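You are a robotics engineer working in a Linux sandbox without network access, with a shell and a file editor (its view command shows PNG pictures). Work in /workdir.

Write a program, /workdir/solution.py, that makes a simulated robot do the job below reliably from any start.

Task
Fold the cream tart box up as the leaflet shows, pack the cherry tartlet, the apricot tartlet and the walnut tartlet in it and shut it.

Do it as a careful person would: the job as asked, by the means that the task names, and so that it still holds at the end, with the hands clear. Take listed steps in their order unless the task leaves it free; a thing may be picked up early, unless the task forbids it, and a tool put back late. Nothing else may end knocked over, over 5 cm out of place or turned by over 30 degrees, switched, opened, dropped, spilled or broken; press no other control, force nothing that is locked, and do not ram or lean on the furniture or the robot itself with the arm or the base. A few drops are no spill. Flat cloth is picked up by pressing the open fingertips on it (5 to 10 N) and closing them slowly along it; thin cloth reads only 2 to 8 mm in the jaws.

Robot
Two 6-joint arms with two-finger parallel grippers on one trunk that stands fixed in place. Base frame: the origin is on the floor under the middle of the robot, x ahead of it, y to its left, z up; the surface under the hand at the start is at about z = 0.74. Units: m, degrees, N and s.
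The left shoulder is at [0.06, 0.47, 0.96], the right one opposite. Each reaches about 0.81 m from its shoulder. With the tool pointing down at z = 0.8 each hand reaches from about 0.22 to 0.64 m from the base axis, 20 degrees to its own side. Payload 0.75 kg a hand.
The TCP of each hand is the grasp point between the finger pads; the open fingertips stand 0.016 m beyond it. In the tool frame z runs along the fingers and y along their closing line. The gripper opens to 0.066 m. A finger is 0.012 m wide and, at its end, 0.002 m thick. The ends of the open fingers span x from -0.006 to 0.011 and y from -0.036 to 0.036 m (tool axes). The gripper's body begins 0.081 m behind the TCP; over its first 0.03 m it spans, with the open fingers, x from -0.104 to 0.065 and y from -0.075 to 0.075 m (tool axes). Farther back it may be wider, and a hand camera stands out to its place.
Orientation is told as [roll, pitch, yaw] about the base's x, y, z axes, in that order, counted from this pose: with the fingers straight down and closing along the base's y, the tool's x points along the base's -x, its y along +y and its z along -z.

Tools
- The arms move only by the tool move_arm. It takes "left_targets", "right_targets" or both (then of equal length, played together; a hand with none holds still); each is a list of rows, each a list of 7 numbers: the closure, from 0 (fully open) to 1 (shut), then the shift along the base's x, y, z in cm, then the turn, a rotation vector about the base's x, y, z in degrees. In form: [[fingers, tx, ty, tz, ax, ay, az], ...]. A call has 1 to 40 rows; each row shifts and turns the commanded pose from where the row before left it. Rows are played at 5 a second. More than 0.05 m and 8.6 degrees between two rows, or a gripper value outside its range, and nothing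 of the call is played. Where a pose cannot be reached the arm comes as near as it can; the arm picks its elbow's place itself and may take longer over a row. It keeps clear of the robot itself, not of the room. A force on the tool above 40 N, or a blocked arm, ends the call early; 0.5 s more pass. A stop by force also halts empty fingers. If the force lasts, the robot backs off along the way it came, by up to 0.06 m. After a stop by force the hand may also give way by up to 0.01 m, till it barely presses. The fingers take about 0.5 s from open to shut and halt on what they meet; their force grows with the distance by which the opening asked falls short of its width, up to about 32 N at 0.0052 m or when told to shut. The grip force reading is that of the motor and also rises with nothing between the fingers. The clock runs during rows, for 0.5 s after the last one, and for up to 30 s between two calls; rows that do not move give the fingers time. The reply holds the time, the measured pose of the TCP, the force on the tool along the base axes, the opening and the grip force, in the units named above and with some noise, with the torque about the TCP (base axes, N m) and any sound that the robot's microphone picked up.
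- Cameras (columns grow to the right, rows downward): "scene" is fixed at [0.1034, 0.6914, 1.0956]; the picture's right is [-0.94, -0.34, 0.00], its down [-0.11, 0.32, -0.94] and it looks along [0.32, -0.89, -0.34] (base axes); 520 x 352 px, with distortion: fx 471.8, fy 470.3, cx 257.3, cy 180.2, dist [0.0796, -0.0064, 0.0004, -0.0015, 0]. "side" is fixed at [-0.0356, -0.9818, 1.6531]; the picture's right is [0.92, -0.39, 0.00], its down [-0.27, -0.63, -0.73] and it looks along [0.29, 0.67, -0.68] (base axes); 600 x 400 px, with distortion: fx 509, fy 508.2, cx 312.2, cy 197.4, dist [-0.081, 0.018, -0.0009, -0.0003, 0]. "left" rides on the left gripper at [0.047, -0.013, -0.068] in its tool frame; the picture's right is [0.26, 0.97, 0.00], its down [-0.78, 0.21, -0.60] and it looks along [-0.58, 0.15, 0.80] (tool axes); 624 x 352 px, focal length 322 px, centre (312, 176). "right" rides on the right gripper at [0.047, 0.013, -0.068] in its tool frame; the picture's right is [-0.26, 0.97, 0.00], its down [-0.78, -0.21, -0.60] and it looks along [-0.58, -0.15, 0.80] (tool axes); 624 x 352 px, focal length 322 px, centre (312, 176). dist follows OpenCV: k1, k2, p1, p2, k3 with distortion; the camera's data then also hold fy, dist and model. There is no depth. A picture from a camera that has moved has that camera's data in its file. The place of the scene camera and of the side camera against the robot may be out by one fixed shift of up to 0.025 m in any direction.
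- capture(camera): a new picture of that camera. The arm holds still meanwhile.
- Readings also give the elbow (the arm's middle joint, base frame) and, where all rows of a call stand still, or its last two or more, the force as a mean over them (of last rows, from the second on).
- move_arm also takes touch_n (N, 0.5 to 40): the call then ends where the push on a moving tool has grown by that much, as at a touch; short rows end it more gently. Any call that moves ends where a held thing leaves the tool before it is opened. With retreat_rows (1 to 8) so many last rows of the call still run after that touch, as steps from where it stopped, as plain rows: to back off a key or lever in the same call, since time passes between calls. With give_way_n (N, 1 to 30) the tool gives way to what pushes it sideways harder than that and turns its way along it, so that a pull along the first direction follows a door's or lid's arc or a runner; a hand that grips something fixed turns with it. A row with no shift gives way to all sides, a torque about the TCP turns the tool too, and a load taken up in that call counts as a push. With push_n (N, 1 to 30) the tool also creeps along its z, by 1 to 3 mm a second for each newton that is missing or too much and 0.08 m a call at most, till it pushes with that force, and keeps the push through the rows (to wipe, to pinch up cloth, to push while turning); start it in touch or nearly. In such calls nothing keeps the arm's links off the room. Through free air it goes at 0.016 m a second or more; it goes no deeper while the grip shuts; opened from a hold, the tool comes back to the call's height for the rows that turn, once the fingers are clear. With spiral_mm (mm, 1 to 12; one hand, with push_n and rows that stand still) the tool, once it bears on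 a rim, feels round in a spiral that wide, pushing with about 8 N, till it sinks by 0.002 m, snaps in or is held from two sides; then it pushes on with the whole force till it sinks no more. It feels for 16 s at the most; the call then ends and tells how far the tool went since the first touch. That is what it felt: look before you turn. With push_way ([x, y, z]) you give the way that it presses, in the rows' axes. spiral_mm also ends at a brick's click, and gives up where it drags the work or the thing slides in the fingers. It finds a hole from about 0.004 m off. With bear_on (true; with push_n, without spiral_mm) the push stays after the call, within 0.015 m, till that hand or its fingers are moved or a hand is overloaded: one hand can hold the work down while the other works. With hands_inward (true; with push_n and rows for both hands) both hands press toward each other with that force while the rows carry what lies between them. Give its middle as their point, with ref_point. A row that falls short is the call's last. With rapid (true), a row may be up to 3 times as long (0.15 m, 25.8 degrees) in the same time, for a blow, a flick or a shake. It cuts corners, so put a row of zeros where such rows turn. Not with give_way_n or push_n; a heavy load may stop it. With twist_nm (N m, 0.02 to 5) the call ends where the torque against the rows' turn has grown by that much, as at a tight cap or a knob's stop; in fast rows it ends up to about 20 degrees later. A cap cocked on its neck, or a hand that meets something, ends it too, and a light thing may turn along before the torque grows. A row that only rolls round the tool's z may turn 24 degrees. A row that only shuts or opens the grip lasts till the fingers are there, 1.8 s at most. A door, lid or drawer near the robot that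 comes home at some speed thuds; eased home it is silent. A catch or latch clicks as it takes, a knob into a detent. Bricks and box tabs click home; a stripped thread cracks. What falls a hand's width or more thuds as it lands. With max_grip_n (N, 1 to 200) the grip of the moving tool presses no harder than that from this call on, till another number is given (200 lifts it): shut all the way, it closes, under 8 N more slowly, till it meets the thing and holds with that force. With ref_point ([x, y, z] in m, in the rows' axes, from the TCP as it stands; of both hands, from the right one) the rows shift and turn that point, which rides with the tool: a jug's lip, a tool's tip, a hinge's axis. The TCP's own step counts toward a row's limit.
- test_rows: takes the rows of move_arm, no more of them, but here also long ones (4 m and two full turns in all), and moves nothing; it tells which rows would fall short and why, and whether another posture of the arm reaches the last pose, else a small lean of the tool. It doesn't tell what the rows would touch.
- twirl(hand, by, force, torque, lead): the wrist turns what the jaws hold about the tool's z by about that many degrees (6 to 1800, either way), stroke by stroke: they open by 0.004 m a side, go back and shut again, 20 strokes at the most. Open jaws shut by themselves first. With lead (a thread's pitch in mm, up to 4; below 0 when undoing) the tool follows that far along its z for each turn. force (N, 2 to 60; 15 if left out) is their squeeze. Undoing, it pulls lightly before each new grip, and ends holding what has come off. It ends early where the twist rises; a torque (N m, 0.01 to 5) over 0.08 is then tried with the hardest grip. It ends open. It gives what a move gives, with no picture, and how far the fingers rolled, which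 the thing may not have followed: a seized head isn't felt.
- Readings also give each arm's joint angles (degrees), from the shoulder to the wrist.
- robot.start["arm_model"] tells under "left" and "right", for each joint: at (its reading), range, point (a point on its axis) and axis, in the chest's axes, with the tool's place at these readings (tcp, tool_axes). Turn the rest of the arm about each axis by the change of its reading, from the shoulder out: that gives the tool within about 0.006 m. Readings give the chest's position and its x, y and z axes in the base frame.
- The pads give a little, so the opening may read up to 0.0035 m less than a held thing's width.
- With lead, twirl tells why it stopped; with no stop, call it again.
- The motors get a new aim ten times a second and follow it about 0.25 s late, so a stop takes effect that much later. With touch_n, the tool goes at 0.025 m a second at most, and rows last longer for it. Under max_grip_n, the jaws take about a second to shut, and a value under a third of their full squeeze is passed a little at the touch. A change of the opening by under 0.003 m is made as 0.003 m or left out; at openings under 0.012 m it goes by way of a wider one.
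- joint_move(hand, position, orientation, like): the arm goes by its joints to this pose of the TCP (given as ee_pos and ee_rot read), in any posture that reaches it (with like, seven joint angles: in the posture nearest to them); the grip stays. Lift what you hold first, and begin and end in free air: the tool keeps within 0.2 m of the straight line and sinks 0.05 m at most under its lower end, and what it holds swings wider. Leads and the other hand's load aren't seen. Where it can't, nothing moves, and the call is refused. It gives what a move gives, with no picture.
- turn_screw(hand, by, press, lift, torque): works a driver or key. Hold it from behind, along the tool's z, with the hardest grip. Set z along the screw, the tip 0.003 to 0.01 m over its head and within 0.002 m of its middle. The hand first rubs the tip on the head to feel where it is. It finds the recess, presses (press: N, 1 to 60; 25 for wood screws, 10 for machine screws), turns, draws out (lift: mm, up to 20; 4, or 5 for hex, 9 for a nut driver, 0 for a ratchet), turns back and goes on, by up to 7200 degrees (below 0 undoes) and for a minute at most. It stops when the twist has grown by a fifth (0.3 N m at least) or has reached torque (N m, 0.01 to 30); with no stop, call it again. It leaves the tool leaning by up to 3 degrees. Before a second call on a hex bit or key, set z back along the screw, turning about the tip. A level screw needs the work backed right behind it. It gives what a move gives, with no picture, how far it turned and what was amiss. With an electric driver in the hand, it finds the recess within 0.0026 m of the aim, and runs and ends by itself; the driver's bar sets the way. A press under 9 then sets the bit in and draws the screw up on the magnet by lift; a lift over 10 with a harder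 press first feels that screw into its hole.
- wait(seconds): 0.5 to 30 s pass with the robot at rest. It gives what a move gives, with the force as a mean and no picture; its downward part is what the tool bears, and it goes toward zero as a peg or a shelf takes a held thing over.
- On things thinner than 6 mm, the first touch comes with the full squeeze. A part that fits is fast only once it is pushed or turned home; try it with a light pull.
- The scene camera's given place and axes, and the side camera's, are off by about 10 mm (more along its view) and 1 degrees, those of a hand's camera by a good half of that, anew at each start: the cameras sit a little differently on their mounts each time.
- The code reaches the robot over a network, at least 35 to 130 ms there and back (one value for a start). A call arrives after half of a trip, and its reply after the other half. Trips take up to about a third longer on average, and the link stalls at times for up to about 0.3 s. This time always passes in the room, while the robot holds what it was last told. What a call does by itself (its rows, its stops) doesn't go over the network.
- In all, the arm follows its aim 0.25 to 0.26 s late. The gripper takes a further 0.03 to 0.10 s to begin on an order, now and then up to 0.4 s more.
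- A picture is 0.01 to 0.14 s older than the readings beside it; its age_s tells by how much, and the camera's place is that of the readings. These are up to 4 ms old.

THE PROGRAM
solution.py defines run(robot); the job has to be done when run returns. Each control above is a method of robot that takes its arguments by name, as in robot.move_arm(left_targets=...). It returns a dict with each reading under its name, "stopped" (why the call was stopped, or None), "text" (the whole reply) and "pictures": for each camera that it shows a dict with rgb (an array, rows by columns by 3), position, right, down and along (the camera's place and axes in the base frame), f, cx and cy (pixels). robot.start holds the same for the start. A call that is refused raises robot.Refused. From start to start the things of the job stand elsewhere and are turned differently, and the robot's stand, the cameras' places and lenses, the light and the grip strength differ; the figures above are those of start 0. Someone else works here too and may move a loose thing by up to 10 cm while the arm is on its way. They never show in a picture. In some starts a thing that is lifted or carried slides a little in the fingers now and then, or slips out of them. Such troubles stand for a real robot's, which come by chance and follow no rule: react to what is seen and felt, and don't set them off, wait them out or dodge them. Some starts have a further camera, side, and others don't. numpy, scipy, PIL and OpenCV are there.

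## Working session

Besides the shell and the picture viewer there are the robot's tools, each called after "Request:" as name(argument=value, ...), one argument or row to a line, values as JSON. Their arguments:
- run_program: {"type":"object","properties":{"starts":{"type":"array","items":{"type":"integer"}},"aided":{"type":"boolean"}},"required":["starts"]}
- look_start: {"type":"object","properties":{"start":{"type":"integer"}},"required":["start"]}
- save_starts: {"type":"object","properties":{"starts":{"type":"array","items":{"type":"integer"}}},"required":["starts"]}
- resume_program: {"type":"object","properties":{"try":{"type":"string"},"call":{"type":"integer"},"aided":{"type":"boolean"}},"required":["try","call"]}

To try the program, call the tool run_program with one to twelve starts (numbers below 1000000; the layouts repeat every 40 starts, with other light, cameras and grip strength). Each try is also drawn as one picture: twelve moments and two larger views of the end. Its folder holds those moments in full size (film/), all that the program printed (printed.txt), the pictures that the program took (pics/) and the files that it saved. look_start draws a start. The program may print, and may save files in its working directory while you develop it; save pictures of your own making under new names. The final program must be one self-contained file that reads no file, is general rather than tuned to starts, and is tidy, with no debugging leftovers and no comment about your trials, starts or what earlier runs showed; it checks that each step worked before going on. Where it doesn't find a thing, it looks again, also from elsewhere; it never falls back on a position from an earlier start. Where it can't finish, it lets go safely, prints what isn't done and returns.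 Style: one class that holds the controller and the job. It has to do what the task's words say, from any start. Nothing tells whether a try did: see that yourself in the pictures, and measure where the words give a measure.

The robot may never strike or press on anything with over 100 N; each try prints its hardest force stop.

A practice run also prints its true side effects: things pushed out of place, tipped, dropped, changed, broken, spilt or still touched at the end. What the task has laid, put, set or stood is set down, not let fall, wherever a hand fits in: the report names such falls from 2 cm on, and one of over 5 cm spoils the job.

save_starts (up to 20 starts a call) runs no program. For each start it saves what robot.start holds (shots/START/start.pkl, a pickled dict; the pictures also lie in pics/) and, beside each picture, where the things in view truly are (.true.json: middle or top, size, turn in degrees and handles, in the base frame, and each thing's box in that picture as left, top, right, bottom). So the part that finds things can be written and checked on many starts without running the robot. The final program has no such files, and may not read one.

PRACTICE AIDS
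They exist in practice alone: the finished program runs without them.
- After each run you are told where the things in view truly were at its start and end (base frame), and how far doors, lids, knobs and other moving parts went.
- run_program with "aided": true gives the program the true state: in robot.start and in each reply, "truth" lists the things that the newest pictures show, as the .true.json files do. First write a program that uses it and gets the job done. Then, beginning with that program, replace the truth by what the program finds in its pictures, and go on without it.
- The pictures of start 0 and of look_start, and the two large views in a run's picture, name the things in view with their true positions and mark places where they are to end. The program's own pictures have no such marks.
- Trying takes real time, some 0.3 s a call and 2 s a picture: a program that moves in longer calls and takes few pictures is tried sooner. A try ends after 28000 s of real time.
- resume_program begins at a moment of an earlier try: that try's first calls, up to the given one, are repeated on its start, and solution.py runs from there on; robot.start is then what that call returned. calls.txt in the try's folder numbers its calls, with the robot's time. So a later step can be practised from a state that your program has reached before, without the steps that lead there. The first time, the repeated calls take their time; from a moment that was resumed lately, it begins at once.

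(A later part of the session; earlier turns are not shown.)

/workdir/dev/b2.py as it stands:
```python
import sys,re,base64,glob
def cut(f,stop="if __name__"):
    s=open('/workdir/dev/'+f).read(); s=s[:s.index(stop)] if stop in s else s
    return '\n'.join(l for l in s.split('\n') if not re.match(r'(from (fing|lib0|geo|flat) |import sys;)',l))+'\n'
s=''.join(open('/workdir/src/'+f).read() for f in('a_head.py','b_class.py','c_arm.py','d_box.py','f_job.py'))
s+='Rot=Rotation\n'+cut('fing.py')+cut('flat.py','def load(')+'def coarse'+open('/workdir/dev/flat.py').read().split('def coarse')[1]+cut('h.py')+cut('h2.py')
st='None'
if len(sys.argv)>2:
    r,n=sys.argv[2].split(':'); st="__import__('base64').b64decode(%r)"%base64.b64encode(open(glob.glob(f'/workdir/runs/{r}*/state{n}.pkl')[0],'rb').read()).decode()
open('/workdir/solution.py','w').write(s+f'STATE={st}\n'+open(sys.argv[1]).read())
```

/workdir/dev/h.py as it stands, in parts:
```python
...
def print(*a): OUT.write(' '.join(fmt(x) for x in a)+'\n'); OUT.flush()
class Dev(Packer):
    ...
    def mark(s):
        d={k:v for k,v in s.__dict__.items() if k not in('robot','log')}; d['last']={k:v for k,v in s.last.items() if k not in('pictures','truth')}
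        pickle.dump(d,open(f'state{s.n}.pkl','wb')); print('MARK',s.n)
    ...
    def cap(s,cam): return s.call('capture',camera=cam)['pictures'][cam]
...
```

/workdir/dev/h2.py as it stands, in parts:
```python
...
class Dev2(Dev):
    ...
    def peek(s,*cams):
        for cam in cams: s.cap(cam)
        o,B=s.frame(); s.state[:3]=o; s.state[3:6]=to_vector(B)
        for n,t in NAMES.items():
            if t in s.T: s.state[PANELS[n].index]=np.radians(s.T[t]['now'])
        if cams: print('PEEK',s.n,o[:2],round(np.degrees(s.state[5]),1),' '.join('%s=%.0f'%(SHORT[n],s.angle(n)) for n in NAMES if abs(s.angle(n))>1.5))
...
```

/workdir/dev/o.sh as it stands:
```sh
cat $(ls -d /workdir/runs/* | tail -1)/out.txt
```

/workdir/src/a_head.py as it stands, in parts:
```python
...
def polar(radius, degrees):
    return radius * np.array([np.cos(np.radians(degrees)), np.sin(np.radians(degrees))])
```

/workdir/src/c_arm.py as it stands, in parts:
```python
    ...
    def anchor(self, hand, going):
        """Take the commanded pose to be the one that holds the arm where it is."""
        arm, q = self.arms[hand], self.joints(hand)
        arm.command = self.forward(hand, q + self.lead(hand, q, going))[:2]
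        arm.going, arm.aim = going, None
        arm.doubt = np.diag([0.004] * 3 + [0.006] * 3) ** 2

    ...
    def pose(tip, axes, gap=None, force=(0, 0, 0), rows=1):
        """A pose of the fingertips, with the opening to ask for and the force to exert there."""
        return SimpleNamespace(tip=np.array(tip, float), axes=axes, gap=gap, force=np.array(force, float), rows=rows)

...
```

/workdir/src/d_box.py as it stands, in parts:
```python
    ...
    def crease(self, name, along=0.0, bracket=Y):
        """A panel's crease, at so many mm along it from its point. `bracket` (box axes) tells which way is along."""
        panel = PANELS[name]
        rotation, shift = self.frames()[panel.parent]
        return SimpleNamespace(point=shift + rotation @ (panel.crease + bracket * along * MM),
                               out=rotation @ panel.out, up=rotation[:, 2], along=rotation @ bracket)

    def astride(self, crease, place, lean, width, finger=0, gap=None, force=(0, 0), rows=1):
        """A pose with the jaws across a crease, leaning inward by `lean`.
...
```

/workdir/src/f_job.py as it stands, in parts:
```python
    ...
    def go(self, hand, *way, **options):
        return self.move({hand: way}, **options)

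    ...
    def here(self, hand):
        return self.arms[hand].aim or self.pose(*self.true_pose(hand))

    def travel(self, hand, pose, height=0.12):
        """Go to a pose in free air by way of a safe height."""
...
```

```bash
cd /workdir; cat > dev/e35.py <<'E'
@guard
def run(c):
    cr=c.crease('front wall',0,X); h='left'
    def O(p,lean,w=66,f=(0,0),rows=3): return c.astride(cr,p,lean,w,1,None,f,rows)
    def P(b,roll,r,lean,w=None,f=0,rows=3,gap=None):
        wt=min(roll-5,88); tip=polar(50,b)+polar(6.9,b+wt)+polar(r,b+roll)+polar(2.2,b+roll-90); n=polar(1,b-90)
        if w is None: w=(1.5-tip@n)/(polar(1,lean)@n)
        return c.astride(cr,tip,lean,w,-1,gap,f if np.ndim(f) else polar(f,b+roll+90),rows)
    c.travel(h,O((72,16),-45),0.12); c.go(h,O((62,-1),-45,f=(0,-2))); c.go(h,O((41,-1),-45,f=(-1,-1)))
    for g,lean in((15,-45),(35,-47),(55,-50),(72,-54),(86,-56)): c.go(h,O(polar(41,g)+polar(1.5,g-90),lean,f=polar(3,g+95)))
    c.cap(h); c.mark()
    for a in((87,58,35,-55,None,(-3,0)),(87,75,35,-50,None,(-2,-1)),(88,95,35,-45,None,(-1,-4)),(88,110,35,-43,None,(-1,-6)),(88,125,35,-38,None,(-1,-5))): c.go(h,P(*a),max_grip_n=200)
    c.cap(h); c.mark()
    for a in((88,142,35,-28,None,(-1,-2)),(88,160,35,-15,None,(-1,-2))): c.go(h,P(*a))
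    c.go(h,P(89,178,35,-3,10,(0,-2),gap=0),hold=4); print(c.last['text'][-300:]); c.cap(h); c.mark()
E
python3 dev/b2.py dev/e35.py 055:145
```

```text
(no output)
```

Request:
resume_program(
  try="055_start8",
  call=145,
  aided=true,
)

```text
start 8: the program ran to its end; ended at 359 s after 19 calls; force stops 0; side effects: tart box front is still touched; tart box inner is still touched; picture: runs/058_start8/film.png
truly, at the start (base frame, m): cream tart box middle [0.391, -0.061, 0.741], turned 169.0 degrees; cherry tartlet middle [0.416, 0.274, 0.754], turned -110.0 degrees; cream tart box inside top [0.391, -0.063, 0.743], turned 169.0 degrees; apricot tartlet middle [0.492, 0.242, 0.754], turned -70.0 degrees; walnut tartlet middle [0.567, 0.21, 0.754], turned -30.0 degrees; cream tart box right side middle [0.271, -0.039, 0.741], turned to 0.0 degrees (shut 90.0, open 0.0); cream tart box back wall middle [0.37, -0.176, 0.741], turned to -0.0 degrees (shut 90.0, open 0.0); black baking tray middle [0.492, 0.242, 0.746], turned -110.0 degrees; cream tart box right back ear middle [0.25, -0.153, 0.741], turned to 0.0 degrees (shut 90.0, open 0.0); cream tart box inner wall middle [0.423, 0.109, 0.741], turned to 0.0 degrees (shut 90.0, open 0.0); cream tart box front wall middle [0.413, 0.054, 0.741], turned to -0.0 degrees (shut 90.0, open 0.0); cream tart box right front ear middle [0.292, 0.077, 0.741], turned to -0.0 degrees (shut 90.0, open 0.0); cream tart box left side middle [0.512, -0.083, 0.741], turned to 0.0 degrees (shut 90.0, open 0.0); cream tart box wall top middle [0.418, 0.082, 0.741], turned to -0.0 degrees (shut 90.0, open 0.0); cream tart box left back ear middle [0.491, -0.198, 0.741], turned to 0.0 degrees (shut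 90.0, open 0.0); cream tart box lid middle [0.35, -0.285, 0.741], turned to 0.0 degrees (shut 90.0, open 0.0)
truly, at the end (base frame, m): cream tart box middle [0.322, -0.138, 0.741], turned -178.0 degrees; cherry tartlet middle [0.416, 0.274, 0.754], turned -110.0 degrees; cream tart box inside top [0.322, -0.139, 0.743], turned -178.0 degrees; apricot tartlet middle [0.492, 0.242, 0.754], turned -70.0 degrees; walnut tartlet middle [0.567, 0.21, 0.754], turned -30.0 degrees; cream tart box wall top middle [0.319, -0.049, 0.791], turned to 95.6 degrees (shut 90.0, open 0.0); cream tart box front wall middle [0.319, -0.046, 0.767], turned to 88.8 degrees (shut 90.0, open 0.0); cream tart box inner wall middle [0.319, -0.061, 0.768], turned to 64.3 degrees (shut 90.0, open 0.0); cream tart box left front ear middle [0.387, -0.047, 0.766], turned to 89.5 degrees (shut 90.0, open 0.0); cream tart box back wall middle [0.327, -0.254, 0.741], turned to 0.0 degrees (shut 90.0, open 0.0); cream tart box right front ear middle [0.251, -0.052, 0.766], turned to 89.5 degrees (shut 90.0, open 0.0); cream tart box left back ear middle [0.395, -0.225, 0.766], turned to 86.6 degrees (shut 90.0, open 0.0); cream tart box right back ear middle [0.256, -0.23, 0.766], turned to 86.4 degrees (shut 90.0, open 0.0); cream tart box left side middle [0.42, -0.134, 0.767], turned to 90.1 degrees (shut 90.0, open 0.0); cream tart box right side middle [0.225, -0.141, 0.767], turned to 90.1 degrees (shut 90.0, open 0.0); cream tart box lid middle [0.331, -0.366, 0.741], turned to -0.0 degrees (shut 90.0, open 0.0)
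truly, parts that move: cream tart box right side turns from 90 (shut) to 0 (open) degrees: 0 at the start, 0 to 91.6 on the way, 90.1 at the end; cream tart box back wall turns from 90 (shut) to 0 (open) degrees: -0 at the start, -0 to -0 on the way, 0 at the end; cream tart box right back ear turns from 90 (shut) to 0 (open) degrees: 0 at the start, 0 to 86.6 on the way, 86.4 at the end; cream tart box inner wall turns from 90 (shut) to 0 (open) degrees: 0 at the start, 0 to 64.3 on the way, 64.3 at the end; cream tart box front wall turns from 90 (shut) to 0 (open) degrees: -0 at the start, -0 to 91 on the way, 88.8 at the end; cream tart box right front ear turns from 90 (shut) to 0 (open) degrees: -0 at the start, -0 to 104.2 on the way, 89.5 at the end; cream tart box left side turns from 90 (shut) to 0 (open) degrees: 0 at the start, 0 to 91.6 on the way, 90.1 at the end; cream tart box wall top turns from 90 (shut) to 0 (open) degrees: -0 at the start, -0 to 97.4 on the way, 95.6 at the end
```

```bash
cd /workdir; sh dev/o.sh | cut -c1-260
```

```text
147  l [1 131 24] e [1 1 0] F [-4 7 7] g 65.9 0   | [0 0 0]  
148  l [-1 110 24] e [-1 1 0] F [-3 5 2] g 65.9 0   | [0 0 0]  
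149  l [0 105 38] e [0 -4 4] F [0 0 -5] g 65.9 0   | [0 0 0]  FW=29
150  l [-1 103 49] e [-1 -1 1] F [3 -5 -6] g 65.9 0   | [0 0 0]  FW=39
151  l [0 96 58] e [0 0 -1] F [-1 2 -5] g 65.9 0   | [0 0 0]  FW=54
152  l [-1 88 66] e [-1 2 -1] F [3 1 0] g 65.9 0   | [1 0 0]  FW=70
153  l [-1 78 69] e [-1 1 -1] F [-3 7 3] g 65.9 0   | [1 0 0]  FW=84 WT=57 ffe=92 nfe=92
MARK 154
155  l [1 77 57] e [1 -1 3] F [-3 8 2] g 58.1 1   | [1 0 0]  FW=88 WT=55 ffe=98 nfe=97
156  l [2 74 48] e [2 0 4] F [-3 8 6] g 61.7 2   | [1 0 0]  WT=63
157  l [2 72 35] e [2 0 3] F [-3 7 7] g 59.7 4   | [1 0 0]  WT=78 IW=7 fs=86 ffe=105 ns=86 nfe=104
158  l [3 74 32] e [0 0 0] F [1 0 1] g 54.3 3 stopped in row 2 (left hand): the held thing left the tool; the commanded pose is now the measured one  | [1 0 0]  FW=91 WT=84 fs=89 ns=88
159  l [4 71 29] e [4 -4 9] F [-2 7 12] g 48.8 3   | [3 -8 0]  WT=90 IW=11 fs=92 ffe=104 ns=92
MARK 160
161  l [4 70 33] e [4 -8 14] F [-3 7 13] g 35.9 12   | [3 -8 0]  WT=84 IW=29 ffe=101 nfe=101
162  l [2 74 25] e [0 0 0] F [1 -5 1] g 22.6 4 stopped in row 3 (left hand): the held thing left the tool; the commanded pose is now the measured one  | [3 -9 0]  FW=89 WT=97 IW=52 ffe=90 nfe=90
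163  l [2 77 27] e [2 -9 11] F [-1 2 9] g 16.3 32   | [2 -9 0]  WT=96 IW=64
_grasp_force: 23.6
right_joint angles: [35.8, 27.6, 0.0, 125.8, 69.9, 24.4, -31.7]
right_elbow: [0.2151, -0.3581, 1.1979]
left joints allow a turn about the tool's z of: [230.0, -110.0]
chest position: [-0.0, -0.0, 0.9602]
chest axes: [[1.0, 0.0, 0.0001], [0.0, 1.0, 0.0001], [-0.0001, -0.0001, 1.0]]
MARK 164
MARK 164
```

```bash
cd /workdir; cat > dev/e36.py <<'E'
@guard
def run(c):
    c.peek(); cr=c.crease('front wall',0,X); h='left'
    c.anchor('right',np.zeros(6)); p=c.here('right'); c.go('right',c.pose([*p.tip[:2],0.744],p.axes,0,-18*Z,3))
    def O(z,lean,w,f=(0,0),gap=None,rows=3): return c.astride(cr,(1.5,z),lean,w,1,gap,f,rows)
    c.go(h,O(26,-3,24),hold=1); c.go(h,O(11,-3,27,(0,-3)),hold=1); c.go(h,O(10,-2,10,(0,-1),0),hold=6,max_grip_n=200); c.cap(h)
    print([l for l in c.log[-2]['L']['text'].split('\n') if 'joint' not in l and 'chest' not in l and '_' not in l]); c.mark()
E
python3 dev/b2.py dev/e36.py 058:164
```

```text
(no output)
```

Request:
resume_program(
  try="058_start8",
  call=164,
  aided=true,
)

```text
start 8: the program ran to its end; ended at 366 s after 5 calls; force stops 0; side effects: tart box is still touched; tart box front is still touched; tart box inner is still touched; picture: runs/059_start8/film.png
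truly, at the start (base frame, m): cream tart box middle [0.391, -0.061, 0.741], turned 169.0 degrees; cherry tartlet middle [0.416, 0.274, 0.754], turned -110.0 degrees; cream tart box inside top [0.391, -0.063, 0.743], turned 169.0 degrees; apricot tartlet middle [0.492, 0.242, 0.754], turned -70.0 degrees; walnut tartlet middle [0.567, 0.21, 0.754], turned -30.0 degrees; cream tart box right side middle [0.271, -0.039, 0.741], turned to 0.0 degrees (shut 90.0, open 0.0); cream tart box back wall middle [0.37, -0.176, 0.741], turned to -0.0 degrees (shut 90.0, open 0.0); black baking tray middle [0.492, 0.242, 0.746], turned -110.0 degrees; cream tart box right back ear middle [0.25, -0.153, 0.741], turned to 0.0 degrees (shut 90.0, open 0.0); cream tart box inner wall middle [0.423, 0.109, 0.741], turned to 0.0 degrees (shut 90.0, open 0.0); cream tart box front wall middle [0.413, 0.054, 0.741], turned to -0.0 degrees (shut 90.0, open 0.0); cream tart box right front ear middle [0.292, 0.077, 0.741], turned to -0.0 degrees (shut 90.0, open 0.0); cream tart box left side middle [0.512, -0.083, 0.741], turned to 0.0 degrees (shut 90.0, open 0.0); cream tart box wall top middle [0.418, 0.082, 0.741], turned to -0.0 degrees (shut 90.0, open 0.0); cream tart box left back ear middle [0.491, -0.198, 0.741], turned to 0.0 degrees (shut 90.0, open 0.0); cream tart box lid middle [0.35, -0.285, 0.741], turned to 0.0 degrees (shut 90.0, open 0.0)
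truly, at the end (base frame, m): cream tart box middle [0.323, -0.138, 0.741], turned -178.0 degrees; cherry tartlet middle [0.416, 0.274, 0.754], turned -110.0 degrees; cream tart box inside top [0.323, -0.139, 0.743], turned -178.0 degrees; apricot tartlet middle [0.492, 0.242, 0.754], turned -70.0 degrees; walnut tartlet middle [0.567, 0.21, 0.754], turned -30.0 degrees; cream tart box inner wall middle [0.32, -0.061, 0.768], turned to 67.7 degrees (shut 90.0, open 0.0); cream tart box front wall middle [0.319, -0.046, 0.767], turned to 88.8 degrees (shut 90.0, open 0.0); cream tart box wall top middle [0.319, -0.049, 0.791], turned to 93.1 degrees (shut 90.0, open 0.0); cream tart box left front ear middle [0.387, -0.047, 0.767], turned to 89.5 degrees (shut 90.0, open 0.0); cream tart box right front ear middle [0.251, -0.052, 0.767], turned to 89.5 degrees (shut 90.0, open 0.0); cream tart box back wall middle [0.327, -0.254, 0.742], turned to 0.0 degrees (shut 90.0, open 0.0); cream tart box left back ear middle [0.395, -0.225, 0.767], turned to 86.6 degrees (shut 90.0, open 0.0); cream tart box right back ear middle [0.256, -0.23, 0.767], turned to 86.4 degrees (shut 90.0, open 0.0); cream tart box left side middle [0.42, -0.134, 0.767], turned to 89.9 degrees (shut 90.0, open 0.0); cream tart box right side middle [0.225, -0.141, 0.767], turned to 89.9 degrees (shut 90.0, open 0.0); cream tart box lid middle [0.331, -0.366, 0.742], turned to -0.0 degrees (shut 90.0, open 0.0)
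truly, parts that move: cream tart box right side turns from 90 (shut) to 0 (open) degrees: 0 at the start, 0 to 91.6 on the way, 89.9 at the end; cream tart box back wall turns from 90 (shut) to 0 (open) degrees: -0 at the start, -0 to -0 on the way, 0 at the end; cream tart box right back ear turns from 90 (shut) to 0 (open) degrees: 0 at the start, 0 to 86.6 on the way, 86.4 at the end; cream tart box inner wall turns from 90 (shut) to 0 (open) degrees: 0 at the start, 0 to 67.7 on the way, 67.7 at the end; cream tart box front wall turns from 90 (shut) to 0 (open) degrees: -0 at the start, -0 to 91 on the way, 88.8 at the end; cream tart box right front ear turns from 90 (shut) to 0 (open) degrees: -0 at the start, -0 to 104.2 on the way, 89.5 at the end; cream tart box left side turns from 90 (shut) to 0 (open) degrees: 0 at the start, 0 to 91.6 on the way, 89.9 at the end; cream tart box wall top turns from 90 (shut) to 0 (open) degrees: -0 at the start, -0 to 97.4 on the way, 93.1 at the end
```

```bash
cd /workdir; sh dev/o.sh | cut -c1-260
```

```text
165  r [1 -36 5] e [0 -1 1] F [-3 1 22] g 0.0 23   | [0 0 0]  
166  l [0 82 26] e [0 1 -2] F [0 -2 4] g 24.5 2   | [0 0 0]  IW=52 fs=90 ns=90
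167  l [2 81 17] e [2 1 4] F [-1 4 10] g 26.4 5   | [0 0 0]  FW=90 IW=55 ffe=92 nfe=92
168  l [2 84 17] e [2 -4 6] F [6 -11 2] g 19.8 28   | [1 0 0]  FW=89 WT=93 IW=68 ffe=90 nfe=90
['clock: 365.5']
MARK 169
MARK 169
```

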